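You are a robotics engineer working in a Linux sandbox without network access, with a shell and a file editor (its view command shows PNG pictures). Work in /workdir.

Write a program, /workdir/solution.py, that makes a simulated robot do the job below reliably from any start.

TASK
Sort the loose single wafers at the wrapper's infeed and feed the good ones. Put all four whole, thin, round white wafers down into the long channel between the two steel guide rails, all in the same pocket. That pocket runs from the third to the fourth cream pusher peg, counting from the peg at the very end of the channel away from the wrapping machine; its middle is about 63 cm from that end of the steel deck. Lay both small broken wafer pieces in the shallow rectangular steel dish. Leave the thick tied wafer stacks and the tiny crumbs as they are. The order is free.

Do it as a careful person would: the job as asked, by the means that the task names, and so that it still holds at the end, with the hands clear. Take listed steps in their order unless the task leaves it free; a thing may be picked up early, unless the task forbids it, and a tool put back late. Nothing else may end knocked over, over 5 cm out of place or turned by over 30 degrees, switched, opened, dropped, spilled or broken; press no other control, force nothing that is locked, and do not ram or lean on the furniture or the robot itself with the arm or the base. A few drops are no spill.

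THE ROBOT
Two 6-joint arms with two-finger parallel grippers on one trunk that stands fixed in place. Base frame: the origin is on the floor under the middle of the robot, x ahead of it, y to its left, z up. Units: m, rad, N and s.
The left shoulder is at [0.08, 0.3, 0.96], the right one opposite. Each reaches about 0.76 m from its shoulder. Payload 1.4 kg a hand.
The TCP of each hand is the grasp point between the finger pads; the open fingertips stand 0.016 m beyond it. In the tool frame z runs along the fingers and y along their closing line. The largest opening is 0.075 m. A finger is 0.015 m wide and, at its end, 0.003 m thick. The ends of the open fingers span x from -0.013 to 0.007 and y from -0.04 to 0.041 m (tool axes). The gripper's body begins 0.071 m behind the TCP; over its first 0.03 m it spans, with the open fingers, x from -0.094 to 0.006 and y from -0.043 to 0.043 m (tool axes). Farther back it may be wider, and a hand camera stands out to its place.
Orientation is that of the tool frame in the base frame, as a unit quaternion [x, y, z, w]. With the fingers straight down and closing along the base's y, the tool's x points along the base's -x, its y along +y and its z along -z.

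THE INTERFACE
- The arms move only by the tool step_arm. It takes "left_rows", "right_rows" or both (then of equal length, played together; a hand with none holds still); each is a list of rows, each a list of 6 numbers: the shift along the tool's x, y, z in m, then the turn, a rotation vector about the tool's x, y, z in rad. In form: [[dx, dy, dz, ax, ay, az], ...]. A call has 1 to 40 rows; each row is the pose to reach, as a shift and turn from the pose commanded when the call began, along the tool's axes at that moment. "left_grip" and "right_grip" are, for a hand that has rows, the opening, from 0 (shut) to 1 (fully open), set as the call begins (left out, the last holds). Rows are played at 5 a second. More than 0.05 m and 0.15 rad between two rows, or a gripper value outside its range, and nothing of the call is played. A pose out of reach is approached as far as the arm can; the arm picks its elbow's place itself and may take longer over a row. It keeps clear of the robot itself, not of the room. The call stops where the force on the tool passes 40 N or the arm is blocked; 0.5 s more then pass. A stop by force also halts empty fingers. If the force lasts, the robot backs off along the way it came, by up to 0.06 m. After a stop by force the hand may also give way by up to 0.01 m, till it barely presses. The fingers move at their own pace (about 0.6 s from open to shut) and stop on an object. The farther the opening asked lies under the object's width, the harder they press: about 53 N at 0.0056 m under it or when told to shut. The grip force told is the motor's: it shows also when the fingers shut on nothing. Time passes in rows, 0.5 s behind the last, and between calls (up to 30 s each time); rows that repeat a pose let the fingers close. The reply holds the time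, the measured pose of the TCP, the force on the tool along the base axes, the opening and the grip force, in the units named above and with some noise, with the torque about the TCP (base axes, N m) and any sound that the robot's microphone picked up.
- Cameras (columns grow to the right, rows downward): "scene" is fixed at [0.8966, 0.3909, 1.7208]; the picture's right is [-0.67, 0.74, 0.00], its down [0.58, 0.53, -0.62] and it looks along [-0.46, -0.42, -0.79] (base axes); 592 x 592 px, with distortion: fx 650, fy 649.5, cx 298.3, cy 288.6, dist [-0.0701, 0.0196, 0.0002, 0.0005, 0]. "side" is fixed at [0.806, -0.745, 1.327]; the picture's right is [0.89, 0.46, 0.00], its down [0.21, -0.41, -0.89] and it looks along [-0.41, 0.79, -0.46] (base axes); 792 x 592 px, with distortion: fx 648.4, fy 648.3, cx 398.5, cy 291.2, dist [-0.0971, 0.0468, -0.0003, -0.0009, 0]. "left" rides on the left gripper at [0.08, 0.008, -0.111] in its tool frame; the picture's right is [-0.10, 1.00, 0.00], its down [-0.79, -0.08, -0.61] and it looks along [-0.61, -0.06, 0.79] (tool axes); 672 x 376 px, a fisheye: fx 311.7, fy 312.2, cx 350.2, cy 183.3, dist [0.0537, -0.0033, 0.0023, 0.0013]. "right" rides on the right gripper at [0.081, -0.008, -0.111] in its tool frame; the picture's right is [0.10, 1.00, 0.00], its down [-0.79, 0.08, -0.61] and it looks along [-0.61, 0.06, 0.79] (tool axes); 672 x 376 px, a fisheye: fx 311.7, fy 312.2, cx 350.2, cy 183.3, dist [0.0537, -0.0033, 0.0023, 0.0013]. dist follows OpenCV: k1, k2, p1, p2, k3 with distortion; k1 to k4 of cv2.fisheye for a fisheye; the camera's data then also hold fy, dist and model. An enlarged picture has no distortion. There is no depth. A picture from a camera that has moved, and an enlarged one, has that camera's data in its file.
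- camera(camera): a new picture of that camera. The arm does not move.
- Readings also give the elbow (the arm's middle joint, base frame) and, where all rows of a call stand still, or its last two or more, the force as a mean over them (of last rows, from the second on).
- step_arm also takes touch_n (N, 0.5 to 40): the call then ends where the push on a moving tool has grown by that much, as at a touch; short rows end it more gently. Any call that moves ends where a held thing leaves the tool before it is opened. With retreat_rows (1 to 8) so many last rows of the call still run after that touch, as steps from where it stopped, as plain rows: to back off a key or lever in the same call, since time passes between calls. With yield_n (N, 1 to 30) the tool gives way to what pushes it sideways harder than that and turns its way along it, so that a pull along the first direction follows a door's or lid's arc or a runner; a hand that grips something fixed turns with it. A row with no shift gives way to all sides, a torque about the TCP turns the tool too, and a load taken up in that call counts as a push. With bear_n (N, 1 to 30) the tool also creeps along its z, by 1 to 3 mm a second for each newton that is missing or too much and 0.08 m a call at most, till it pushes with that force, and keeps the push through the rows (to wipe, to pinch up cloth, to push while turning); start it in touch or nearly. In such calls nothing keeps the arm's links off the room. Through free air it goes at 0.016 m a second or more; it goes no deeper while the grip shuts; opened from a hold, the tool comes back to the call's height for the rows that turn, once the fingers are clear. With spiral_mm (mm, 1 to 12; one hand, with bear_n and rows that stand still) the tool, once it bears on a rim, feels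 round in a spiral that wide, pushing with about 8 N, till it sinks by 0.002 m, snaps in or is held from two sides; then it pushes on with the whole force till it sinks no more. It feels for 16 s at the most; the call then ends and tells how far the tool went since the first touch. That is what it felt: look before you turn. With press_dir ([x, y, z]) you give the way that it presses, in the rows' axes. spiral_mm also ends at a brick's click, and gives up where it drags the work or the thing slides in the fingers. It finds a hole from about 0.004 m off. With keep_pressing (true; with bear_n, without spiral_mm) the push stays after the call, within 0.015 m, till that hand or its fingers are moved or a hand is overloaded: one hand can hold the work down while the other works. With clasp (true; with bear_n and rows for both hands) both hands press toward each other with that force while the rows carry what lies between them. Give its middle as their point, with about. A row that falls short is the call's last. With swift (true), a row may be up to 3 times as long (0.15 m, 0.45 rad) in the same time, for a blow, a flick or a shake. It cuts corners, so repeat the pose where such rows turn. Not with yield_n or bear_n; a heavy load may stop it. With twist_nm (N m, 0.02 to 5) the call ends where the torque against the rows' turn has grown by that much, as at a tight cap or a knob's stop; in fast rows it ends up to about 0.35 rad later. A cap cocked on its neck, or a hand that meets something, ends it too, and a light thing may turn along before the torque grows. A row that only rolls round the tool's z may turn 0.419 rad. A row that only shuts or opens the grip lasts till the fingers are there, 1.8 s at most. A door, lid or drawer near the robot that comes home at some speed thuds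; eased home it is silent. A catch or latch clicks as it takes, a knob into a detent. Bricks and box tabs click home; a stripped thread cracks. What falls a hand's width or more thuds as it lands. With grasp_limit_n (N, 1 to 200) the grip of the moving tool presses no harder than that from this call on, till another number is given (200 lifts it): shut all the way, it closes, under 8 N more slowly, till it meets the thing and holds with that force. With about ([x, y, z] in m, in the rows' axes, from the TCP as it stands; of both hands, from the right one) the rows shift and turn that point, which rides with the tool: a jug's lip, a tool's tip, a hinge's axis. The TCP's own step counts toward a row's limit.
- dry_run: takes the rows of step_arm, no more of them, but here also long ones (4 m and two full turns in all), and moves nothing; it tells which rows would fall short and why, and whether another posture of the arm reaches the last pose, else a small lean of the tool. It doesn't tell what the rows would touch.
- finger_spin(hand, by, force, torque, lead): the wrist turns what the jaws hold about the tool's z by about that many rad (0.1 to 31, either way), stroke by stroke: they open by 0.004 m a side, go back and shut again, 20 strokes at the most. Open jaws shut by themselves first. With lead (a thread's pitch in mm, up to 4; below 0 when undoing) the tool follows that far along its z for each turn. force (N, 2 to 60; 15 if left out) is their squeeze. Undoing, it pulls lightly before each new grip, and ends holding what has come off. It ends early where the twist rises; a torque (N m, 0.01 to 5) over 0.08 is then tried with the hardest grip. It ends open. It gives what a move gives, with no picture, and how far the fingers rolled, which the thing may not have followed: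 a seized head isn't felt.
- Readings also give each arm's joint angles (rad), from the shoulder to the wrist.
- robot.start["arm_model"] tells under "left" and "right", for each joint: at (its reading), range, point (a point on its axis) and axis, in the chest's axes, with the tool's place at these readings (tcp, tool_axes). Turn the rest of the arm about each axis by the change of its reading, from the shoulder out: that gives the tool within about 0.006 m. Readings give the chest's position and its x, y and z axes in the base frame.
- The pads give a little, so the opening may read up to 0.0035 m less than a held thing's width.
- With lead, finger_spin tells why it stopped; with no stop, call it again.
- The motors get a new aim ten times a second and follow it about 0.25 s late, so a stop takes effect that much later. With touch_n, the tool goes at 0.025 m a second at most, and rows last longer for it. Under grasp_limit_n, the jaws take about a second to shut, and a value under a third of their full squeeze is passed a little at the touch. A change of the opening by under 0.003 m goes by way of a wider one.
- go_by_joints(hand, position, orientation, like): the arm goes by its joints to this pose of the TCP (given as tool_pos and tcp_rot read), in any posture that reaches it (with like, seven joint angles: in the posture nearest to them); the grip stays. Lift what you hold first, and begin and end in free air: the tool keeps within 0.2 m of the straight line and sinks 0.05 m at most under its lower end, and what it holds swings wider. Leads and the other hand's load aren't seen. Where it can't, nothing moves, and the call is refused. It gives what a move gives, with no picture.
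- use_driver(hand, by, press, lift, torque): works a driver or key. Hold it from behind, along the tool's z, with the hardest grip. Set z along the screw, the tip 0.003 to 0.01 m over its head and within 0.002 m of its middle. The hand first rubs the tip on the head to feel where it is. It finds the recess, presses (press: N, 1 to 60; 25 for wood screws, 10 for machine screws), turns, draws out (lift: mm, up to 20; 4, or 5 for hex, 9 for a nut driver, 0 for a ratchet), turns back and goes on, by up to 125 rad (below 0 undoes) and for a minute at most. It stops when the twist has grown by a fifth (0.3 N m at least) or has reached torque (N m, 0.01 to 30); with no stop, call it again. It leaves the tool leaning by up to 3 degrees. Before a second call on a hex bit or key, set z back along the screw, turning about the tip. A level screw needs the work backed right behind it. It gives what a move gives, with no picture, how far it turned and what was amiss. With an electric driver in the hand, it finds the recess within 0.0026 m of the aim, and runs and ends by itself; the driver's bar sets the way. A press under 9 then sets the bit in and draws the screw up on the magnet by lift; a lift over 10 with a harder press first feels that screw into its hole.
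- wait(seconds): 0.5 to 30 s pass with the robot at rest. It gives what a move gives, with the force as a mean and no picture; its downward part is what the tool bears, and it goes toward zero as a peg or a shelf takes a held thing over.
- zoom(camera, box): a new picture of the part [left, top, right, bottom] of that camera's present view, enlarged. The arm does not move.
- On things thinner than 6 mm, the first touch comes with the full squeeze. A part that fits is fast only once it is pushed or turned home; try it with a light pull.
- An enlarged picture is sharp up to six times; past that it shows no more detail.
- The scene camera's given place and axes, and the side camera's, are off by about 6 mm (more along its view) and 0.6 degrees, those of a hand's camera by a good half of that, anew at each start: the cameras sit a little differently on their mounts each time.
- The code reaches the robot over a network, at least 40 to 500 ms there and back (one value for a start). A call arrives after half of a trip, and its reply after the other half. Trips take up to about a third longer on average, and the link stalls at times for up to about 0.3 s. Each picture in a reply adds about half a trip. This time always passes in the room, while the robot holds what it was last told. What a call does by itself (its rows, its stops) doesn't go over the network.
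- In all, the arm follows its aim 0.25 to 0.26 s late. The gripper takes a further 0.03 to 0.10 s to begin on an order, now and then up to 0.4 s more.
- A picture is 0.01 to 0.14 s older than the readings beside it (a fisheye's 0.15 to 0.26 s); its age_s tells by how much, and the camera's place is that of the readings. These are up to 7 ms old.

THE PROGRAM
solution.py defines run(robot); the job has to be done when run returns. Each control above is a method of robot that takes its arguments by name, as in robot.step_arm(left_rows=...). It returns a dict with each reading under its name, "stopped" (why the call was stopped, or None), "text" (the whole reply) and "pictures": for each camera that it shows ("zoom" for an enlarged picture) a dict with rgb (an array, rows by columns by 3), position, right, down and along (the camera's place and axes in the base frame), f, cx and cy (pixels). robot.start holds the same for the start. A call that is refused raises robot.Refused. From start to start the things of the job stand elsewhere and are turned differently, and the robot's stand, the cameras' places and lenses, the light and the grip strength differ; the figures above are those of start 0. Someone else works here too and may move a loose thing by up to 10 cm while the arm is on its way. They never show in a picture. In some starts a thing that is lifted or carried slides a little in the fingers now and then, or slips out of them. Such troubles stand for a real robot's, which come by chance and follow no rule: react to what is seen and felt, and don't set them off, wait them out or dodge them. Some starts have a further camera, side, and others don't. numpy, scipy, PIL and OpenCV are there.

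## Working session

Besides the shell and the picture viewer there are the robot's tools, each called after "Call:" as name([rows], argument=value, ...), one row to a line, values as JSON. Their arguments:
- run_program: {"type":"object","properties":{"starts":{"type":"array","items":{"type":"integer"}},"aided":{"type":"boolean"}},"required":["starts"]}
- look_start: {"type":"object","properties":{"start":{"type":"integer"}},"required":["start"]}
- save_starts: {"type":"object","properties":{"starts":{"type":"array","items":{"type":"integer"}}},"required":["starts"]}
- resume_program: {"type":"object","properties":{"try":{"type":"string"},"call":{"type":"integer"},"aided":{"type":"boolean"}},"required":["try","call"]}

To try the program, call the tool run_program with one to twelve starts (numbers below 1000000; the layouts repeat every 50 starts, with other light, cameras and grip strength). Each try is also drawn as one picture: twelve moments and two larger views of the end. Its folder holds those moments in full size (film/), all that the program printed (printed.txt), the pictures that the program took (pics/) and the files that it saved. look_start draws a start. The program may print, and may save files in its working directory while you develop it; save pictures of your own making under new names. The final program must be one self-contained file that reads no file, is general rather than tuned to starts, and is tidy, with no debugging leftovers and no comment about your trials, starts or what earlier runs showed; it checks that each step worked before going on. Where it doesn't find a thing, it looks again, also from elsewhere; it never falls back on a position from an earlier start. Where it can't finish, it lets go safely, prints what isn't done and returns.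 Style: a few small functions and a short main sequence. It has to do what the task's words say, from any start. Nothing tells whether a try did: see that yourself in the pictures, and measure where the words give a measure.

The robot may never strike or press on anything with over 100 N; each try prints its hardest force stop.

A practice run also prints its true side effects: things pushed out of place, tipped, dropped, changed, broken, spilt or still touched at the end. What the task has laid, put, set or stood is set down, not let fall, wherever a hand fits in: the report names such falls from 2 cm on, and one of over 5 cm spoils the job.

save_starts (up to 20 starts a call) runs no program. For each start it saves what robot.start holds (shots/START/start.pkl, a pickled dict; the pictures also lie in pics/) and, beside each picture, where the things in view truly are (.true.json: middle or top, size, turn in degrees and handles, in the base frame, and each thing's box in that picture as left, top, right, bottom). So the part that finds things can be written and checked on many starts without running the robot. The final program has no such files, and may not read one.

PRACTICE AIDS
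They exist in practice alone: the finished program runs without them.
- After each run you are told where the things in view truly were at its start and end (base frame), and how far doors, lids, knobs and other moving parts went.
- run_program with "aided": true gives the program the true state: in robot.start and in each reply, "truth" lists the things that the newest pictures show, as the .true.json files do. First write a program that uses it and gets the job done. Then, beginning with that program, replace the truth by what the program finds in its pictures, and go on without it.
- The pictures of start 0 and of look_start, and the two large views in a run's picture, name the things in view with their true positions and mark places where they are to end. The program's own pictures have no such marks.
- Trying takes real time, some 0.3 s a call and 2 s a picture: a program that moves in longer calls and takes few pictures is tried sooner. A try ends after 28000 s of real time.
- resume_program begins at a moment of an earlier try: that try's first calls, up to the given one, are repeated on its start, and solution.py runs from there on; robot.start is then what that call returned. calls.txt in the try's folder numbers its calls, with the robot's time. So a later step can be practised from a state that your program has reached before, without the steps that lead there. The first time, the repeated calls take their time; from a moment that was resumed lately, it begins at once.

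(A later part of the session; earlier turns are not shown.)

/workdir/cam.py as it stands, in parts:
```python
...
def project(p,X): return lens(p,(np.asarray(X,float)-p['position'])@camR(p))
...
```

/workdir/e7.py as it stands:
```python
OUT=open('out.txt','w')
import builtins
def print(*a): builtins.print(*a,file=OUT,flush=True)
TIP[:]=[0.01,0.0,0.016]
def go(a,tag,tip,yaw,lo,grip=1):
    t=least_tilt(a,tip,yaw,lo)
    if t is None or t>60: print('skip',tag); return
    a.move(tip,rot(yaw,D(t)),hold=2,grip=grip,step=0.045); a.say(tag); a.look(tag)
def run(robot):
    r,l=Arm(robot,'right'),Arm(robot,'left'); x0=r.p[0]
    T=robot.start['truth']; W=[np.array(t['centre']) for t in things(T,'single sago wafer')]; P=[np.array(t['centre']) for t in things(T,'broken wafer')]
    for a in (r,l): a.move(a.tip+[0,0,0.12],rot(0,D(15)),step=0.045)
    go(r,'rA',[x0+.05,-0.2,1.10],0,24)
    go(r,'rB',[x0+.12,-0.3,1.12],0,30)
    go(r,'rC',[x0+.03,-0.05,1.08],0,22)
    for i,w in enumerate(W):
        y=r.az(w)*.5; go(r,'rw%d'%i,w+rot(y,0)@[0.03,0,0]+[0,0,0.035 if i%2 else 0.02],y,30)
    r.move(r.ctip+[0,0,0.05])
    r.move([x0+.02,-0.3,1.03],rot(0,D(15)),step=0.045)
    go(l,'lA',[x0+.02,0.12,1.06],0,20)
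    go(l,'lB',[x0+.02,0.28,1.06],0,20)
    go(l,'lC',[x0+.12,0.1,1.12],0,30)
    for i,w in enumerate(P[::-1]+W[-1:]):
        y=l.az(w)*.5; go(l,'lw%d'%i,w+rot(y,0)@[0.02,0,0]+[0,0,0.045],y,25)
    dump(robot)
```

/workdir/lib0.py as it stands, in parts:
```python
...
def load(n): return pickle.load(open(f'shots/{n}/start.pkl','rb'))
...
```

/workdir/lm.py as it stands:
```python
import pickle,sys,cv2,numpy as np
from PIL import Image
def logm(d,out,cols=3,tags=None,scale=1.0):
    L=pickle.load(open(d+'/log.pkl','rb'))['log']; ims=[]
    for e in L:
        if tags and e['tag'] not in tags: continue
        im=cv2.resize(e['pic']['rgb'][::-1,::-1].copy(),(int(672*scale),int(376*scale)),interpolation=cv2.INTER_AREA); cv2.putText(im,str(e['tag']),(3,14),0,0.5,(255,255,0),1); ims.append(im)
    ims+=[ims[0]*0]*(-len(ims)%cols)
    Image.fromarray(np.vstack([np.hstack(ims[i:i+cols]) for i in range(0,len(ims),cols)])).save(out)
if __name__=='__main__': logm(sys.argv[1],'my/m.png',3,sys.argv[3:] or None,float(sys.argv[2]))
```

Call:
run_program(starts=[24,29,58,64,70,73,102,105,107,60], aided=true)

```text
start 24: the program ran to its end; ended at 42 s after 30 calls; force stops 0; side effects: none; picture: runs/016_start24/film.png
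truly, at the start (base frame, m): broken wafer middle [0.43, 0.083, 0.882], turned 17.0 degrees; wafer dish top [0.435, 0.367, 0.883], turned 85.0 degrees; broken wafer middle [0.423, 0.177, 0.882], turned 169.0 degrees; single sago wafer middle [0.441, 0.01, 0.882], turned 90.0 degrees; tail feed pocket top [0.65, -0.023, 0.88], turned 90.0 degrees; single sago wafer middle [0.441, -0.08, 0.882], turned 90.0 degrees; single sago wafer middle [0.441, -0.17, 0.882], turned 90.0 degrees; single sago wafer middle [0.442, -0.276, 0.882], turned 88.0 degrees; steel wafer dish middle [0.435, 0.367, 0.892], turned 85.0 degrees; chain pusher middle [0.65, 0.3, 0.882], slid to -0.0 (shut -0.104, open 0.004); chain pusher middle [0.65, -0.345, 0.882], slid to -0.0 (shut -0.104, open 0.004); fanned tied wafer stack middle [0.65, 0.354, 0.916], turned 90.0 degrees; chain carrier middle [0.646, -0.227, 0.794], slid to 0.0 (shut -0.363, open 1.749); chain carrier middle [0.646, 0.203, 0.794], slid to 0.0 (shut -0.793, open 1.32); chain carrier middle [0.646, 0.418, 0.794], slid to 0.0 (shut -1.008, open 1.104); chain carrier middle [0.646, -0.442, 0.794], slid to 0.0 (shut -0.148, open 1.965)
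truly, at the end (base frame, m): broken wafer middle [0.43, 0.083, 0.882], turned 17.0 degrees; wafer dish top [0.435, 0.367, 0.883], turned 85.0 degrees; broken wafer middle [0.423, 0.177, 0.882], turned 169.0 degrees; single sago wafer middle [0.441, 0.01, 0.882], turned 90.0 degrees; tail feed pocket top [0.65, -0.023, 0.88], turned 90.0 degrees; single sago wafer middle [0.441, -0.08, 0.882], turned 90.0 degrees; single sago wafer middle [0.441, -0.17, 0.882], turned 90.0 degrees; single sago wafer middle [0.442, -0.276, 0.882], turned 88.0 degrees; chain pusher middle [0.65, 0.085, 0.882], slid to -0.0 (shut -0.104, open 0.004); chain carrier middle [0.646, -0.012, 0.794], slid to 0.0 (shut -0.578, open 1.534); chain carrier middle [0.646, 0.085, 0.794], slid to 0.0 (shut -0.675, open 1.438); chain pusher middle [0.65, -0.13, 0.882], slid to -0.0 (shut -0.104, open 0.004); chain carrier middle [0.646, -0.13, 0.794], slid to 0.0 (shut -0.46, open 1.653); chain carrier middle [0.646, 0.203, 0.794], slid to 0.0 (shut -0.793, open 1.32); steel wafer dish middle [0.435, 0.367, 0.892], turned 85.0 degrees; chain pusher middle [0.65, 0.3, 0.882], slid to -0.0 (shut -0.104, open 0.004)
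truly, parts that move: chain pusher slides from -104 (shut) to 4 (open) mm: -0 at the start, -0 to -0 on the way, -0 at the end; chain carrier slides from -363 (shut) to 1749 (open) mm: 0 at the start, 0 to 0 on the way, 0 at the end; chain carrier slides from -793 (shut) to 1320 (open) mm: 0 at the start, 0 to 0 on the way, 0 at the end; chain carrier slides from -1008 (shut) to 1104 (open) mm: 0 at the start, 0 to 0 on the way, 0 at the end; chain carrier slides from -148 (shut) to 1965 (open) mm: 0 at the start, 0 to 0 on the way, 0 at the end; chain carrier slides from -460 (shut) to 1653 (open) mm: 0 at the start, 0 to 0 on the way, 0 at the end; chain pusher slides from -95 (shut) to 13 (open) mm: -0 at the start, -0 to -0 on the way, -0 at the end; chain carrier slides from -578 (shut) to 1534 (open) mm: 0 at the start, 0 to 0 on the way, 0 at the end

start 29: the program ran to its end; ended at 40 s after 30 calls; force stops 0; side effects: none; picture: runs/016_start29/film.png
truly, at the start (base frame, m): broken wafer middle [0.45, 0.006, 0.882], turned 17.0 degrees; wafer dish top [0.435, 0.221, 0.883], turned -96.0 degrees; broken wafer middle [0.455, 0.066, 0.882], turned -165.0 degrees; single sago wafer middle [0.455, -0.09, 0.882], turned 90.0 degrees; tail feed pocket top [0.65, -0.123, 0.88], turned 90.0 degrees; single sago wafer middle [0.455, -0.18, 0.882], turned 90.0 degrees; single sago wafer middle [0.455, -0.27, 0.882], turned 90.0 degrees; single sago wafer middle [0.469, -0.366, 0.882], turned -4.0 degrees; steel wafer dish middle [0.435, 0.221, 0.892], turned -96.0 degrees; medium tied wafer stack middle [0.45, 0.55, 0.917], turned 90.0 degrees; fanned tied wafer stack middle [0.65, 0.254, 0.916], turned 90.0 degrees; chain pusher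 middle [0.65, -0.23, 0.882], slid to -0.0 (shut -0.104, open 0.004); chain carrier middle [0.646, -0.327, 0.794], slid to 0.0 (shut -0.363, open 1.749); chain pusher middle [0.65, 0.2, 0.882], slid to -0.0 (shut -0.104, open 0.004); chain pusher middle [0.65, -0.445, 0.882], slid to -0.0 (shut -0.104, open 0.004); long tied wafer stack middle [0.65, 0.467, 0.916], turned 90.0 degrees
truly, at the end (base frame, m): broken wafer middle [0.45, 0.006, 0.882], turned 17.0 degrees; wafer dish top [0.435, 0.221, 0.883], turned -96.0 degrees; broken wafer middle [0.455, 0.066, 0.882], turned -165.0 degrees; single sago wafer middle [0.455, -0.09, 0.882], turned 90.0 degrees; tail feed pocket top [0.65, -0.123, 0.88], turned 90.0 degrees; single sago wafer middle [0.455, -0.18, 0.882], turned 90.0 degrees; single sago wafer middle [0.455, -0.27, 0.882], turned 90.0 degrees; single sago wafer middle [0.469, -0.366, 0.882], turned -4.0 degrees; wafer crumb middle [0.552, 0.012, 0.926], turned 95.0 degrees; chain pusher middle [0.65, -0.015, 0.882], slid to -0.0 (shut -0.104, open 0.004); chain pusher middle [0.65, -0.23, 0.882], slid to -0.0 (shut -0.104, open 0.004); steel wafer dish middle [0.435, 0.221, 0.892], turned -96.0 degrees; chain carrier middle [0.646, -0.327, 0.794], slid to 0.0 (shut -0.363, open 1.749); chain pusher middle [0.65, 0.2, 0.882], slid to -0.0 (shut -0.104, open 0.004); chain pusher middle [0.65, -0.445, 0.882], slid to -0.0 (shut -0.104, open 0.004); fanned tied wafer stack middle [0.65, 0.254, 0.916], turned 90.0 degrees
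truly, parts that move: chain pusher slides from -104 (shut) to 4 (open) mm: -0 at the start, -0 to -0 on the way, -0 at the end; chain carrier slides from -363 (shut) to 1749 (open) mm: 0 at the start, 0 to 0 on the way, 0 at the end; chain pusher slides from -95 (shut) to 13 (open) mm: -0 at the start, -0 to -0 on the way, -0 at the end; sliding guide rail slides from 0 (shut) to 30 (open) mm: 0 at the start, 0 to 0 on the way, 0 at the end

start 58: the program ran to its end; ended at 42 s after 30 calls; force stops 0; side effects: none; picture: runs/016_start58/film.png
truly, at the start (base frame, m): broken wafer middle [0.45, 0.095, 0.882], turned 133.0 degrees; wafer dish top [0.432, 0.444, 0.883], turned 89.0 degrees; broken wafer middle [0.46, 0.158, 0.882], turned 25.0 degrees; single sago wafer middle [0.437, 0.004, 0.882], turned 91.0 degrees; tail feed pocket top [0.65, -0.023, 0.88], turned 90.0 degrees; single sago wafer middle [0.455, -0.098, 0.882], turned 90.0 degrees; single sago wafer middle [0.455, -0.188, 0.882], turned 90.0 degrees; single sago wafer middle [0.455, -0.278, 0.882], turned 90.0 degrees; steel wafer dish middle [0.432, 0.444, 0.892], turned 89.0 degrees; chain pusher middle [0.65, 0.3, 0.882], slid to -0.0 (shut -0.104, open 0.004); chain pusher middle [0.65, -0.345, 0.882], slid to -0.0 (shut -0.104, open 0.004); fanned tied wafer stack middle [0.65, 0.354, 0.916], turned 90.0 degrees; chain carrier middle [0.646, 0.3, 0.794], slid to 0.0 (shut -0.89, open 1.223); chain carrier middle [0.646, -0.227, 0.794], slid to 0.0 (shut -0.363, open 1.749); chain carrier middle [0.646, 0.203, 0.794], slid to 0.0 (shut -0.793, open 1.32); chain pusher middle [0.65, -0.13, 0.882], slid to -0.0 (shut -0.104, open 0.004)
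truly, at the end (base frame, m): broken wafer middle [0.45, 0.095, 0.882], turned 133.0 degrees; wafer dish top [0.432, 0.444, 0.883], turned 89.0 degrees; broken wafer middle [0.46, 0.158, 0.882], turned 25.0 degrees; single sago wafer middle [0.437, 0.004, 0.882], turned 91.0 degrees; tail feed pocket top [0.65, -0.023, 0.88], turned 90.0 degrees; single sago wafer middle [0.455, -0.098, 0.882], turned 90.0 degrees; single sago wafer middle [0.455, -0.188, 0.882], turned 90.0 degrees; single sago wafer middle [0.455, -0.278, 0.882], turned 90.0 degrees; chain pusher middle [0.65, 0.085, 0.882], slid to -0.0 (shut -0.104, open 0.004); chain carrier middle [0.646, -0.012, 0.794], slid to 0.0 (shut -0.578, open 1.534); chain pusher middle [0.65, -0.13, 0.882], slid to -0.0 (shut -0.104, open 0.004); chain carrier middle [0.646, 0.085, 0.794], slid to 0.0 (shut -0.675, open 1.438); chain carrier middle [0.646, -0.13, 0.794], slid to 0.0 (shut -0.46, open 1.653); chain carrier middle [0.646, 0.203, 0.794], slid to 0.0 (shut -0.793, open 1.32); chain pusher middle [0.65, -0.345, 0.882], slid to -0.0 (shut -0.104, open 0.004); chain carrier middle [0.646, -0.227, 0.794], slid to 0.0 (shut -0.363, open 1.749)
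truly, parts that move: chain pusher slides from -104 (shut) to 4 (open) mm: -0 at the start, -0 to -0 on the way, -0 at the end; chain carrier slides from -890 (shut) to 1223 (open) mm: 0 at the start, 0 to 0 on the way, 0 at the end; chain carrier slides from -363 (shut) to 1749 (open) mm: 0 at the start, 0 to 0 on the way, 0 at the end; chain carrier slides from -793 (shut) to 1320 (open) mm: 0 at the start, 0 to 0 on the way, 0 at the end; chain carrier slides from -460 (shut) to 1653 (open) mm: 0 at the start, 0 to 0 on the way, 0 at the end; chain pusher slides from -95 (shut) to 13 (open) mm: -0 at the start, -0 to -0 on the way, -0 at the end; chain carrier slides from -578 (shut) to 1534 (open) mm: 0 at the start, 0 to 0 on the way, 0 at the end; chain carrier slides from -675 (shut) to 1438 (open) mm: 0 at the start, 0 to 0 on the way, 0 at the end

start 64: the program ran to its end; ended at 33 s after 30 calls; force stops 0; side effects: none; picture: runs/016_start64/film.png
truly, at the start (base frame, m): broken wafer middle [0.453, 0.061, 0.882], turned 90.0 degrees; wafer dish top [0.455, 0.297, 0.883], turned 90.0 degrees; broken wafer middle [0.442, 0.127, 0.882], turned 162.0 degrees; single sago wafer middle [0.455, -0.023, 0.882], turned 90.0 degrees; tail feed pocket top [0.65, -0.073, 0.88], turned 90.0 degrees; single sago wafer middle [0.455, -0.113, 0.882], turned 90.0 degrees; single sago wafer middle [0.455, -0.203, 0.882], turned 90.0 degrees; single sago wafer middle [0.455, -0.293, 0.882], turned 90.0 degrees; steel wafer dish middle [0.455, 0.297, 0.892], turned 90.0 degrees; medium tied wafer stack middle [0.45, 0.6, 0.917], turned 90.0 degrees; fanned tied wafer stack middle [0.65, 0.304, 0.916], turned 90.0 degrees; chain pusher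 middle [0.65, 0.25, 0.882], slid to -0.0 (shut -0.104, open 0.004); chain pusher middle [0.65, -0.395, 0.882], slid to -0.0 (shut -0.104, open 0.004); chain pusher middle [0.65, -0.18, 0.882], slid to -0.0 (shut -0.104, open 0.004); chain pusher middle [0.65, 0.465, 0.882], slid to -0.0 (shut -0.104, open 0.004); long tied wafer stack middle [0.65, 0.517, 0.916], turned 90.0 degrees
truly, at the end (base frame, m): broken wafer middle [0.453, 0.061, 0.882], turned 90.0 degrees; wafer dish top [0.455, 0.297, 0.883], turned 90.0 degrees; broken wafer middle [0.442, 0.127, 0.882], turned 162.0 degrees; single sago wafer middle [0.455, -0.023, 0.882], turned 90.0 degrees; tail feed pocket top [0.65, -0.073, 0.88], turned 90.0 degrees; single sago wafer middle [0.455, -0.113, 0.882], turned 90.0 degrees; single sago wafer middle [0.455, -0.203, 0.882], turned 90.0 degrees; single sago wafer middle [0.455, -0.293, 0.882], turned 90.0 degrees; chain pusher middle [0.65, 0.035, 0.882], slid to -0.0 (shut -0.104, open 0.004); chain pusher middle [0.65, -0.18, 0.882], slid to -0.0 (shut -0.104, open 0.004); steel wafer dish middle [0.455, 0.297, 0.892], turned 90.0 degrees; chain pusher middle [0.65, 0.25, 0.882], slid to -0.0 (shut -0.104, open 0.004); chain pusher middle [0.65, -0.395, 0.882], slid to -0.0 (shut -0.104, open 0.004); fanned tied wafer stack middle [0.65, 0.304, 0.916], turned 90.0 degrees; sliding guide rail middle [0.723, 0.287, 0.903], slid to 0.0 (shut 0.0, open 0.03); long tied wafer stack middle [0.85, -0.12, 0.917], turned 102.0 degrees
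truly, parts that move: chain pusher slides from -104 (shut) to 4 (open) mm: -0 at the start, -0 to -0 on the way, -0 at the end; chain pusher slides from -95 (shut) to 13 (open) mm: -0 at the start, -0 to -0 on the way, -0 at the end; sliding guide rail slides from 0 (shut) to 30 (open) mm: 0 at the start, 0 to 0 on the way, 0 at the end

start 70: the program ran to its end; ended at 42 s after 30 calls; force stops 0; side effects: none; picture: runs/016_start70/film.png
truly, at the start (base frame, m): broken wafer middle [0.447, 0.036, 0.882], turned 63.0 degrees; wafer dish top [0.437, 0.28, 0.883], turned 90.0 degrees; broken wafer middle [0.458, 0.115, 0.882], turned 88.0 degrees; single sago wafer middle [0.437, -0.04, 0.882], turned 90.0 degrees; tail feed pocket top [0.65, -0.073, 0.88], turned 90.0 degrees; single sago wafer middle [0.437, -0.13, 0.882], turned 90.0 degrees; single sago wafer middle [0.437, -0.22, 0.882], turned 90.0 degrees; single sago wafer middle [0.449, -0.32, 0.882], turned -113.0 degrees; steel wafer dish middle [0.437, 0.28, 0.892], turned 90.0 degrees; medium tied wafer stack middle [0.45, 0.6, 0.917], turned 90.0 degrees; fanned tied wafer stack middle [0.65, 0.304, 0.916], turned 90.0 degrees; chain pusher middle [0.65, 0.25, 0.882], slid to -0.0 (shut -0.104, open 0.004); chain carrier middle [0.646, -0.277, 0.794], slid to 0.0 (shut -0.363, open 1.749); chain pusher middle [0.65, -0.395, 0.882], slid to -0.0 (shut -0.104, open 0.004); chain carrier middle [0.646, 0.25, 0.794], slid to 0.0 (shut -0.89, open 1.223); chain pusher middle [0.65, -0.277, 0.782], slid to -0.0 (shut -0.004, open 0.104)
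truly, at the end (base frame, m): broken wafer middle [0.447, 0.036, 0.882], turned 63.0 degrees; wafer dish top [0.437, 0.28, 0.883], turned 90.0 degrees; broken wafer middle [0.458, 0.115, 0.882], turned 88.0 degrees; single sago wafer middle [0.437, -0.04, 0.882], turned 90.0 degrees; tail feed pocket top [0.65, -0.073, 0.88], turned 90.0 degrees; single sago wafer middle [0.437, -0.13, 0.882], turned 90.0 degrees; single sago wafer middle [0.437, -0.22, 0.882], turned 90.0 degrees; single sago wafer middle [0.449, -0.32, 0.882], turned -113.0 degrees; chain pusher middle [0.65, 0.035, 0.882], slid to -0.0 (shut -0.104, open 0.004); chain carrier middle [0.646, -0.062, 0.794], slid to 0.0 (shut -0.578, open 1.534); chain pusher middle [0.65, -0.18, 0.882], slid to -0.0 (shut -0.104, open 0.004); chain carrier middle [0.646, 0.035, 0.794], slid to 0.0 (shut -0.675, open 1.438); chain pusher middle [0.65, -0.062, 0.782], slid to -0.0 (shut -0.004, open 0.104); chain carrier middle [0.646, -0.18, 0.794], slid to 0.0 (shut -0.46, open 1.653); steel wafer dish middle [0.437, 0.28, 0.892], turned 90.0 degrees; chain carrier middle [0.646, 0.153, 0.794], slid to 0.0 (shut -0.793, open 1.32)
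truly, parts that move: chain pusher slides from -104 (shut) to 4 (open) mm: -0 at the start, -0 to -0 on the way, -0 at the end; chain carrier slides from -363 (shut) to 1749 (open) mm: 0 at the start, 0 to 0 on the way, 0 at the end; chain carrier slides from -890 (shut) to 1223 (open) mm: 0 at the start, 0 to 0 on the way, 0 at the end; chain pusher slides from -4 (shut) to 104 (open) mm: -0 at the start, -0 to -0 on the way, -0 at the end; chain carrier slides from -793 (shut) to 1320 (open) mm: 0 at the start, 0 to 0 on the way, 0 at the end; chain carrier slides from -244 (shut) to 1868 (open) mm: 0 at the start, 0 to 0 on the way, 0 at the end; chain carrier slides from -460 (shut) to 1653 (open) mm: 0 at the start, 0 to 0 on the way, 0 at the end; chain carrier slides from -148 (shut) to 1965 (open) mm: 0 at the start, 0 to 0 on the way, 0 at the end

start 73: the program ran to its end; ended at 32 s after 30 calls; force stops 0; side effects: none; picture: runs/016_start73/film.png
truly, at the start (base frame, m): broken wafer middle [0.536, 0.146, 0.882], turned -32.0 degrees; wafer dish top [0.536, 0.38, 0.883], turned 90.0 degrees; broken wafer middle [0.517, 0.213, 0.882], turned 144.0 degrees; single sago wafer middle [0.536, 0.06, 0.882], turned 90.0 degrees; tail feed pocket top [0.75, 0.027, 0.88], turned 90.0 degrees; single sago wafer middle [0.536, -0.03, 0.882], turned 90.0 degrees; single sago wafer middle [0.536, -0.12, 0.882], turned 90.0 degrees; single sago wafer middle [0.53, -0.22, 0.882], turned 24.0 degrees; steel wafer dish middle [0.536, 0.38, 0.892], turned 90.0 degrees; chain pusher middle [0.75, -0.295, 0.882], slid to -0.0 (shut -0.104, open 0.004); chain pusher middle [0.75, 0.35, 0.882], slid to -0.0 (shut -0.104, open 0.004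); chain carrier middle [0.746, -0.295, 0.794], slid to 0.0 (shut -0.244, open 1.868); chain carrier middle [0.745, 0.35, 0.794], slid to 0.0 (shut -0.89, open 1.223); fanned tied wafer stack middle [0.75, 0.404, 0.916], turned 90.0 degrees; chain pusher middle [0.75, -0.392, 0.782], slid to -0.0 (shut -0.004, open 0.104); chain carrier middle [0.746, -0.177, 0.794], slid to 0.0 (shut -0.363, open 1.749)
truly, at the end (base frame, m): broken wafer middle [0.536, 0.146, 0.882], turned -32.0 degrees; wafer dish top [0.536, 0.38, 0.883], turned 90.0 degrees; broken wafer middle [0.517, 0.213, 0.882], turned 144.0 degrees; single sago wafer middle [0.536, 0.06, 0.882], turned 90.0 degrees; tail feed pocket top [0.75, 0.027, 0.88], turned 90.0 degrees; single sago wafer middle [0.536, -0.03, 0.882], turned 90.0 degrees; single sago wafer middle [0.536, -0.12, 0.882], turned 90.0 degrees; single sago wafer middle [0.53, -0.22, 0.882], turned 24.0 degrees; chain pusher middle [0.75, 0.135, 0.882], slid to -0.0 (shut -0.104, open 0.004); chain carrier middle [0.746, 0.038, 0.794], slid to 0.0 (shut -0.578, open 1.534); chain carrier middle [0.746, 0.135, 0.794], slid to 0.0 (shut -0.675, open 1.438); chain pusher middle [0.75, -0.08, 0.882], slid to -0.0 (shut -0.104, open 0.004); chain pusher middle [0.75, 0.038, 0.782], slid to -0.0 (shut -0.004, open 0.104); chain carrier middle [0.746, -0.08, 0.794], slid to 0.0 (shut -0.46, open 1.653); steel wafer dish middle [0.536, 0.38, 0.892], turned 90.0 degrees; chain pusher middle [0.75, -0.295, 0.882], slid to -0.0 (shut -0.104, open 0.004)
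truly, parts that move: chain pusher slides from -104 (shut) to 4 (open) mm: -0 at the start, -0 to -0 on the way, -0 at the end; chain carrier slides from -244 (shut) to 1868 (open) mm: 0 at the start, 0 to 0 on the way, 0 at the end; chain carrier slides from -890 (shut) to 1223 (open) mm: 0 at the start, 0 to 0 on the way, 0 at the end; chain pusher slides from -4 (shut) to 104 (open) mm: -0 at the start, -0 to -0 on the way, -0 at the end; chain carrier slides from -363 (shut) to 1749 (open) mm: 0 at the start, 0 to 0 on the way, 0 at the end; chain carrier slides from -675 (shut) to 1438 (open) mm: 0 at the start, 0 to 0 on the way, 0 at the end; chain carrier slides from -1008 (shut) to 1104 (open) mm: 0 at the start, 0 to 0 on the way, 0 at the end; chain pusher slides from -95 (shut) to 13 (open) mm: -0 at the start, -0 to -0 on the way, -0 at the end

start 102: the program ran to its end; ended at 38 s after 30 calls; force stops 0; side effects: none; picture: runs/016_start102/film.png
truly, at the start (base frame, m): broken wafer middle [0.453, -0.006, 0.882], turned 90.0 degrees; wafer dish top [0.437, 0.212, 0.883], turned -93.0 degrees; broken wafer middle [0.452, 0.057, 0.882], turned 90.0 degrees; single sago wafer middle [0.465, -0.078, 0.882], turned 99.0 degrees; tail feed pocket top [0.65, -0.123, 0.88], turned 90.0 degrees; single sago wafer middle [0.455, -0.18, 0.882], turned 90.0 degrees; single sago wafer middle [0.455, -0.27, 0.882], turned 90.0 degrees; single sago wafer middle [0.468, -0.371, 0.882], turned -25.0 degrees; steel wafer dish middle [0.437, 0.212, 0.892], turned -93.0 degrees; medium tied wafer stack middle [0.45, 0.55, 0.917], turned 90.0 degrees; chain pusher middle [0.65, -0.23, 0.882], slid to -0.0 (shut -0.104, open 0.004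); chain carrier middle [0.646, -0.327, 0.794], slid to 0.0 (shut -0.363, open 1.749); fanned tied wafer stack middle [0.65, 0.254, 0.916], turned 90.0 degrees; chain carrier middle [0.646, -0.23, 0.794], slid to 0.0 (shut -0.46, open 1.653); chain pusher middle [0.65, -0.445, 0.882], slid to -0.0 (shut -0.104, open 0.004); chain carrier middle [0.646, -0.445, 0.794], slid to 0.0 (shut -0.244, open 1.868)
truly, at the end (base frame, m): broken wafer middle [0.453, -0.006, 0.882], turned 90.0 degrees; wafer dish top [0.437, 0.212, 0.883], turned -93.0 degrees; broken wafer middle [0.452, 0.057, 0.882], turned 90.0 degrees; single sago wafer middle [0.465, -0.078, 0.882], turned 99.0 degrees; tail feed pocket top [0.65, -0.123, 0.88], turned 90.0 degrees; single sago wafer middle [0.455, -0.18, 0.882], turned 90.0 degrees; single sago wafer middle [0.455, -0.27, 0.882], turned 90.0 degrees; single sago wafer middle [0.468, -0.371, 0.882], turned -25.0 degrees; wafer crumb middle [0.552, 0.012, 0.926], turned 95.0 degrees; chain pusher middle [0.65, -0.015, 0.882], slid to -0.0 (shut -0.104, open 0.004); chain carrier middle [0.646, -0.112, 0.794], slid to 0.0 (shut -0.578, open 1.534); chain carrier middle [0.646, -0.015, 0.794], slid to 0.0 (shut -0.675, open 1.438); chain pusher middle [0.65, -0.23, 0.882], slid to -0.0 (shut -0.104, open 0.004); steel wafer dish middle [0.437, 0.212, 0.892], turned -93.0 degrees; chain carrier middle [0.646, -0.23, 0.794], slid to 0.0 (shut -0.46, open 1.653); chain carrier middle [0.646, 0.103, 0.794], slid to 0.0 (shut -0.793, open 1.32)
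truly, parts that move: chain pusher slides from -104 (shut) to 4 (open) mm: -0 at the start, -0 to -0 on the way, -0 at the end; chain carrier slides from -363 (shut) to 1749 (open) mm: 0 at the start, 0 to 0 on the way, 0 at the end; chain carrier slides from -460 (shut) to 1653 (open) mm: 0 at the start, 0 to 0 on the way, 0 at the end; chain carrier slides from -244 (shut) to 1868 (open) mm: 0 at the start, 0 to 0 on the way, 0 at the end; chain carrier slides from -793 (shut) to 1320 (open) mm: 0 at the start, 0 to 0 on the way, 0 at the end; chain carrier slides from -578 (shut) to 1534 (open) mm: 0 at the start, 0 to 0 on the way, 0 at the end; chain carrier slides from -148 (shut) to 1965 (open) mm: 0 at the start, 0 to 0 on the way, 0 at the end; chain carrier slides from -675 (shut) to 1438 (open) mm: 0 at the start, 0 to 0 on the way, 0 at the end

start 105: the program ran to its end; ended at 35 s after 30 calls; force stops 0; side effects: none; picture: runs/016_start105/film.png
truly, at the start (base frame, m): broken wafer middle [0.518, 0.138, 0.882], turned 88.0 degrees; wafer dish top [0.537, 0.38, 0.883], turned 90.0 degrees; broken wafer middle [0.529, 0.225, 0.882], turned 90.0 degrees; single sago wafer middle [0.537, 0.06, 0.882], turned 90.0 degrees; tail feed pocket top [0.75, 0.027, 0.88], turned 90.0 degrees; single sago wafer middle [0.537, -0.03, 0.882], turned 90.0 degrees; single sago wafer middle [0.537, -0.12, 0.882], turned 90.0 degrees; single sago wafer middle [0.537, -0.21, 0.882], turned 90.0 degrees; steel wafer dish middle [0.537, 0.38, 0.892], turned 90.0 degrees; chain pusher middle [0.75, -0.295, 0.882], slid to -0.0 (shut -0.104, open 0.004); chain pusher middle [0.75, 0.35, 0.882], slid to -0.0 (shut -0.104, open 0.004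); fanned tied wafer stack middle [0.75, 0.404, 0.916], turned 90.0 degrees; chain pusher middle [0.75, 0.135, 0.882], slid to -0.0 (shut -0.104, open 0.004); chain pusher middle [0.75, -0.08, 0.882], slid to -0.0 (shut -0.104, open 0.004); medium tied wafer stack middle [0.55, 0.7, 0.917], turned 90.0 degrees; sliding guide rail middle [0.823, 0.387, 0.903], slid to 0.0 (shut 0.0, open 0.03)
truly, at the end (base frame, m): broken wafer middle [0.518, 0.138, 0.882], turned 88.0 degrees; wafer dish top [0.537, 0.38, 0.883], turned 90.0 degrees; broken wafer middle [0.529, 0.225, 0.882], turned 90.0 degrees; single sago wafer middle [0.537, 0.06, 0.882], turned 90.0 degrees; tail feed pocket top [0.75, 0.027, 0.88], turned 90.0 degrees; single sago wafer middle [0.537, -0.03, 0.882], turned 90.0 degrees; single sago wafer middle [0.537, -0.12, 0.882], turned 90.0 degrees; single sago wafer middle [0.537, -0.21, 0.882], turned 90.0 degrees; chain pusher middle [0.75, 0.135, 0.882], slid to -0.0 (shut -0.104, open 0.004); chain pusher middle [0.75, -0.08, 0.882], slid to -0.0 (shut -0.104, open 0.004); steel wafer dish middle [0.537, 0.38, 0.892], turned 90.0 degrees; chain pusher middle [0.75, -0.295, 0.882], slid to -0.0 (shut -0.104, open 0.004); chain pusher middle [0.75, 0.35, 0.882], slid to -0.0 (shut -0.104, open 0.004); fanned tied wafer stack middle [0.75, 0.404, 0.916], turned 90.0 degrees; long tied wafer stack middle [0.95, -0.02, 0.917], turned 102.0 degrees; sliding guide rail middle [0.823, 0.387, 0.903], slid to 0.0 (shut 0.0, open 0.03)
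truly, parts that move: chain pusher slides from -104 (shut) to 4 (open) mm: -0 at the start, -0 to -0 on the way, -0 at the end; sliding guide rail slides from 0 (shut) to 30 (open) mm: 0 at the start, 0 to 0 on the way, 0 at the end; chain pusher slides from -95 (shut) to 13 (open) mm: -0 at the start, -0 to -0 on the way, -0 at the end

start 107: the program ran to its end; ended at 35 s after 30 calls; force stops 0; side effects: none; picture: runs/016_start107/film.png
truly, at the start (base frame, m): broken wafer middle [0.453, 0.054, 0.882], turned 90.0 degrees; wafer dish top [0.45, 0.376, 0.883], turned -92.0 degrees; broken wafer middle [0.452, 0.117, 0.882], turned 90.0 degrees; single sago wafer middle [0.465, -0.03, 0.882], turned 94.0 degrees; tail feed pocket top [0.65, -0.073, 0.88], turned 90.0 degrees; single sago wafer middle [0.455, -0.12, 0.882], turned 90.0 degrees; single sago wafer middle [0.436, -0.212, 0.882], turned 91.0 degrees; single sago wafer middle [0.459, -0.315, 0.882], turned 129.0 degrees; steel wafer dish middle [0.45, 0.376, 0.892], turned -92.0 degrees; medium tied wafer stack middle [0.45, 0.6, 0.917], turned 90.0 degrees; fanned tied wafer stack middle [0.65, 0.304, 0.916], turned 90.0 degrees; chain pusher middle [0.65, 0.25, 0.882], slid to -0.0 (shut -0.104, open 0.004); chain carrier middle [0.646, -0.277, 0.794], slid to 0.0 (shut -0.363, open 1.749); chain carrier middle [0.646, 0.25, 0.794], slid to 0.0 (shut -0.89, open 1.223); chain pusher middle [0.65, -0.395, 0.882], slid to -0.0 (shut -0.104, open 0.004); chain carrier middle [0.646, 0.368, 0.794], slid to 0.0 (shut -1.008, open 1.104)
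truly, at the end (base frame, m): broken wafer middle [0.453, 0.054, 0.882], turned 90.0 degrees; wafer dish top [0.45, 0.376, 0.883], turned -92.0 degrees; broken wafer middle [0.452, 0.117, 0.882], turned 90.0 degrees; single sago wafer middle [0.465, -0.03, 0.882], turned 94.0 degrees; tail feed pocket top [0.65, -0.073, 0.88], turned 90.0 degrees; single sago wafer middle [0.455, -0.12, 0.882], turned 90.0 degrees; single sago wafer middle [0.436, -0.212, 0.882], turned 91.0 degrees; single sago wafer middle [0.459, -0.315, 0.882], turned 129.0 degrees; wafer crumb middle [0.552, 0.062, 0.926], turned 95.0 degrees; chain pusher middle [0.65, 0.035, 0.882], slid to -0.0 (shut -0.104, open 0.004); chain carrier middle [0.646, -0.062, 0.794], slid to 0.0 (shut -0.578, open 1.534); chain carrier middle [0.646, 0.035, 0.794], slid to 0.0 (shut -0.675, open 1.438); chain pusher middle [0.65, -0.18, 0.882], slid to -0.0 (shut -0.104, open 0.004); chain pusher middle [0.65, -0.062, 0.782], slid to -0.0 (shut -0.004, open 0.104); chain carrier middle [0.646, -0.18, 0.794], slid to 0.0 (shut -0.46, open 1.653); chain carrier middle [0.646, 0.153, 0.794], slid to 0.0 (shut -0.793, open 1.32)
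truly, parts that move: chain pusher slides from -104 (shut) to 4 (open) mm: -0 at the start, -0 to -0 on the way, -0 at the end; chain carrier slides from -363 (shut) to 1749 (open) mm: 0 at the start, 0 to 0 on the way, 0 at the end; chain carrier slides from -890 (shut) to 1223 (open) mm: 0 at the start, 0 to 0 on the way, 0 at the end; chain carrier slides from -1008 (shut) to 1104 (open) mm: 0 at the start, 0 to 0 on the way, 0 at the end; chain pusher slides from -4 (shut) to 104 (open) mm: -0 at the start, -0 to -0 on the way, -0 at the end; chain carrier slides from -460 (shut) to 1653 (open) mm: 0 at the start, 0 to 0 on the way, 0 at the end; chain carrier slides from -578 (shut) to 1534 (open) mm: 0 at the start, 0 to 0 on the way, 0 at the end; chain carrier slides from -675 (shut) to 1438 (open) mm: 0 at the start, 0 to 0 on the way, 0 at the end

start 60: the program ran to its end; ended at 41 s after 30 calls; force stops 0; side effects: none; picture: runs/016_start60/film.png
truly, at the start (base frame, m): broken wafer middle [0.548, 0.138, 0.882], turned 155.0 degrees; wafer dish top [0.545, 0.375, 0.883], turned 98.0 degrees; broken wafer middle [0.553, 0.215, 0.882], turned 0.0 degrees; single sago wafer middle [0.538, 0.06, 0.882], turned 90.0 degrees; tail feed pocket top [0.75, 0.027, 0.88], turned 90.0 degrees; single sago wafer middle [0.538, -0.03, 0.882], turned 90.0 degrees; single sago wafer middle [0.538, -0.12, 0.882], turned 90.0 degrees; single sago wafer middle [0.563, -0.23, 0.882], turned -67.0 degrees; steel wafer dish middle [0.545, 0.375, 0.892], turned 98.0 degrees; chain pusher middle [0.75, -0.295, 0.882], slid to -0.0 (shut -0.104, open 0.004); chain pusher middle [0.75, 0.35, 0.882], slid to -0.0 (shut -0.104, open 0.004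); chain carrier middle [0.746, -0.295, 0.794], slid to 0.0 (shut -0.244, open 1.868); chain carrier middle [0.745, 0.253, 0.794], slid to 0.0 (shut -0.793, open 1.32); fanned tied wafer stack middle [0.75, 0.404, 0.916], turned 90.0 degrees; chain carrier middle [0.746, -0.392, 0.794], slid to 0.0 (shut -0.148, open 1.965); chain carrier middle [0.746, -0.177, 0.794], slid to 0.0 (shut -0.363, open 1.749)
truly, at the end (base frame, m): broken wafer middle [0.548, 0.138, 0.882], turned 155.0 degrees; wafer dish top [0.545, 0.375, 0.883], turned 98.0 degrees; broken wafer middle [0.553, 0.215, 0.882], turned 0.0 degrees; single sago wafer middle [0.538, 0.06, 0.882], turned 90.0 degrees; tail feed pocket top [0.75, 0.027, 0.88], turned 90.0 degrees; single sago wafer middle [0.538, -0.03, 0.882], turned 90.0 degrees; single sago wafer middle [0.538, -0.12, 0.882], turned 90.0 degrees; single sago wafer middle [0.563, -0.23, 0.882], turned -67.0 degrees; chain pusher middle [0.75, 0.135, 0.882], slid to -0.0 (shut -0.104, open 0.004); chain carrier middle [0.746, 0.038, 0.794], slid to 0.0 (shut -0.578, open 1.534); chain pusher middle [0.75, -0.08, 0.882], slid to -0.0 (shut -0.104, open 0.004); chain carrier middle [0.746, 0.135, 0.794], slid to 0.0 (shut -0.675, open 1.438); chain carrier middle [0.746, -0.08, 0.794], slid to 0.0 (shut -0.46, open 1.653); steel wafer dish middle [0.545, 0.375, 0.892], turned 98.0 degrees; chain carrier middle [0.745, 0.253, 0.794], slid to 0.0 (shut -0.793, open 1.32); chain pusher middle [0.75, -0.295, 0.882], slid to -0.0 (shut -0.104, open 0.004)
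truly, parts that move: chain pusher slides from -104 (shut) to 4 (open) mm: -0 at the start, -0 to -0 on the way, -0 at the end; chain carrier slides from -244 (shut) to 1868 (open) mm: 0 at the start, 0 to 0 on the way, 0 at the end; chain carrier slides from -793 (shut) to 1320 (open) mm: 0 at the start, 0 to 0 on the way, 0 at the end; chain carrier slides from -148 (shut) to 1965 (open) mm: 0 at the start, 0 to 0 on the way, 0 at the end; chain carrier slides from -363 (shut) to 1749 (open) mm: 0 at the start, 0 to 0 on the way, 0 at the end; chain carrier slides from -1008 (shut) to 1104 (open) mm: 0 at the start, 0 to 0 on the way, 0 at the end; chain carrier slides from -675 (shut) to 1438 (open) mm: 0 at the start, 0 to 0 on the way, 0 at the end; chain pusher slides from -95 (shut) to 13 (open) mm: -0 at the start, -0 to -0 on the way, -0 at the end
```

```bash
cd /workdir
python3 - <<'E'
import pickle,cv2,glob,numpy as np
from PIL import Image
ims=[]
for d in sorted(glob.glob('runs/016_*')):
    L=pickle.load(open(f'{d}/log.pkl','rb'))['log']
    row=[]
    for e in L:
        if e['tag'] in('rA','lA','lw0'):
            im=e['pic']['rgb'][::-1,::-1][165:]; im=cv2.resize(im,None,fx=.85,fy=.85,interpolation=cv2.INTER_AREA); cv2.putText(im,d[14:],(3,14),0,0.5,(255,255,0),1)
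            row.append(im)
    ims.append(np.hstack(row))
Image.fromarray(np.vstack(ims)).save('my/m.png')
E
```

```text
(no output)
```

View /workdir/my/m.png

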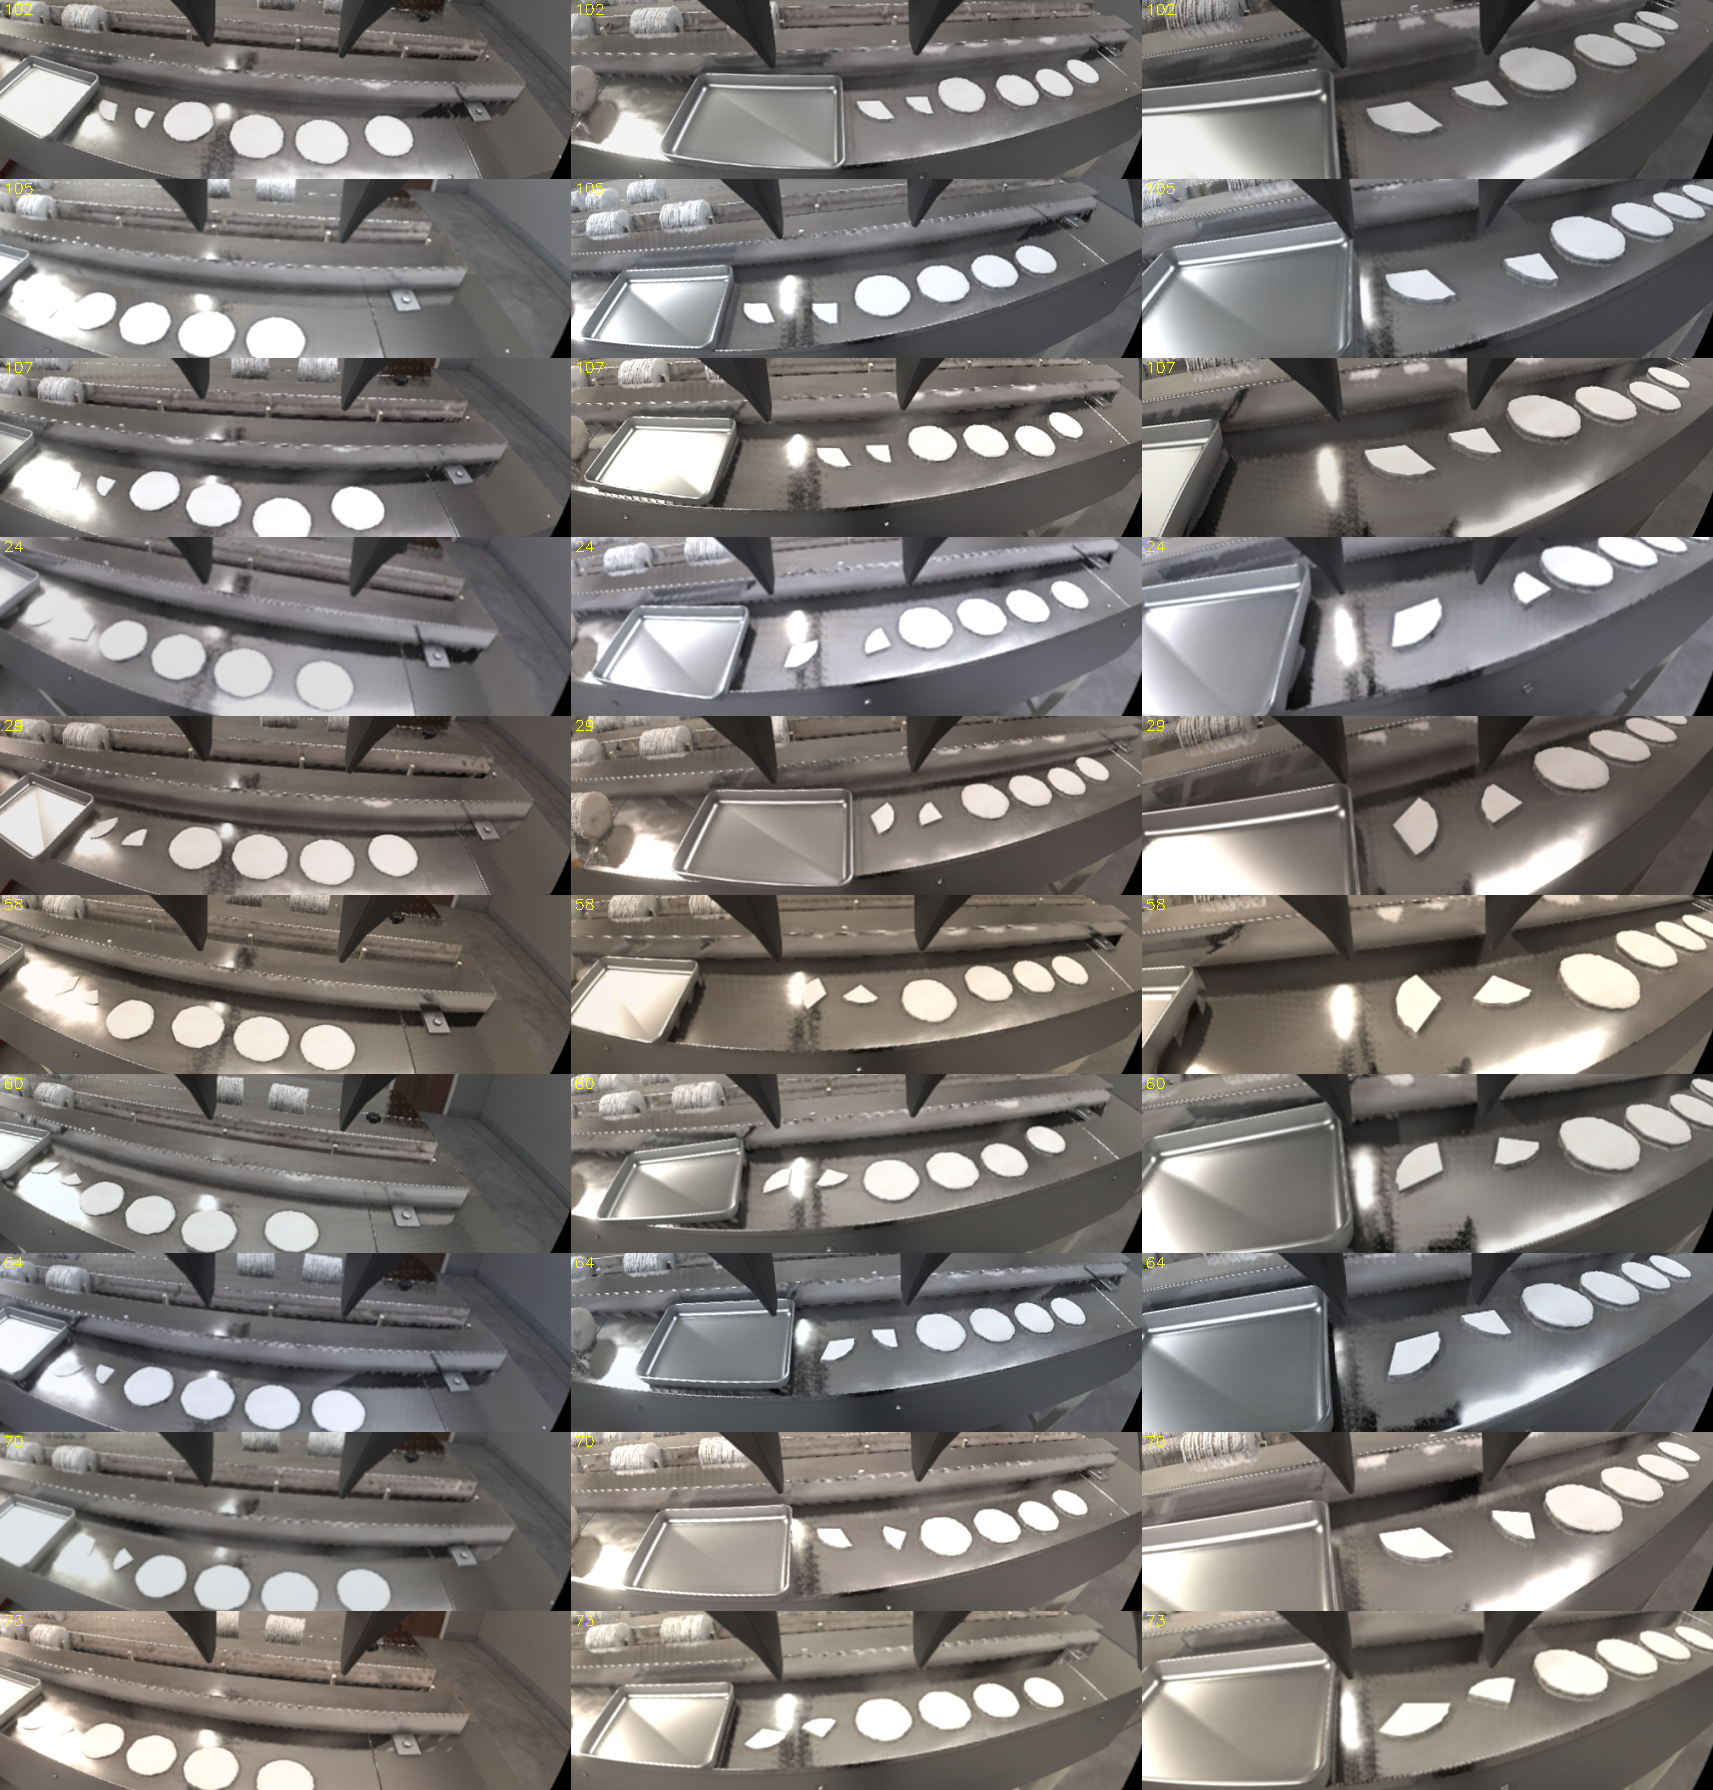

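```bash
cd /workdir; cat > ds.py <<'E'
import pickle,glob,numpy as np,cv2
from PIL import Image
def logs(pat='runs/016_*'):
    for d in sorted(glob.glob(pat)):
        L=pickle.load(open(f'{d}/log.pkl','rb')); yield d.split('start')[-1],L['start'],{e['tag']:e for e in L['log']}
def sheet(ims,cols,out='my/m.png'):
    ims=[i if i.ndim==3 else np.dstack([i]*3) for i in ims]
    H=max(i.shape[0] for i in ims); W=max(i.shape[1] for i in ims)
    ims=[np.pad(np.clip(i,0,255).astype(np.uint8),((0,H-i.shape[0]+1),(0,W-i.shape[1]+1),(0,0))) for i in ims]; ims+=[ims[0]*0]*(-len(ims)%cols)
    Image.fromarray(np.vstack([np.hstack(ims[i:i+cols]) for i in range(0,len(ims),cols)])).save(out)
E
python3 - <<'E'
from ds import *
from cam import *
ims=[]
for n,s,E in list(logs())[:8]:
    for h in 'rl':
        es=[E[h+k] for k in 'AB']
        m=np.max([e['pic']['rgb'].mean(2) for e in es],0)
        im=cv2.resize(np.clip(m*1.8,0,255)[110:200,240:480],None,fx=3,fy=3,interpolation=cv2.INTER_CUBIC); im=np.dstack([im]*3).clip(0,255).astype(np.uint8)
        e=es[0]
        for x in (-.013,.007):
          for y in (-.0375,.0375):
            u=(project(e['pic'],e['p']+e['R']@[x,y,.016])-[240,110]+.5)*3; cv2.circle(im,tuple(map(int,u)),2,(255,0,0),-1)
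        ims.append(im[:200])
sheet(ims,2)
E
```

```text
(no output)
```

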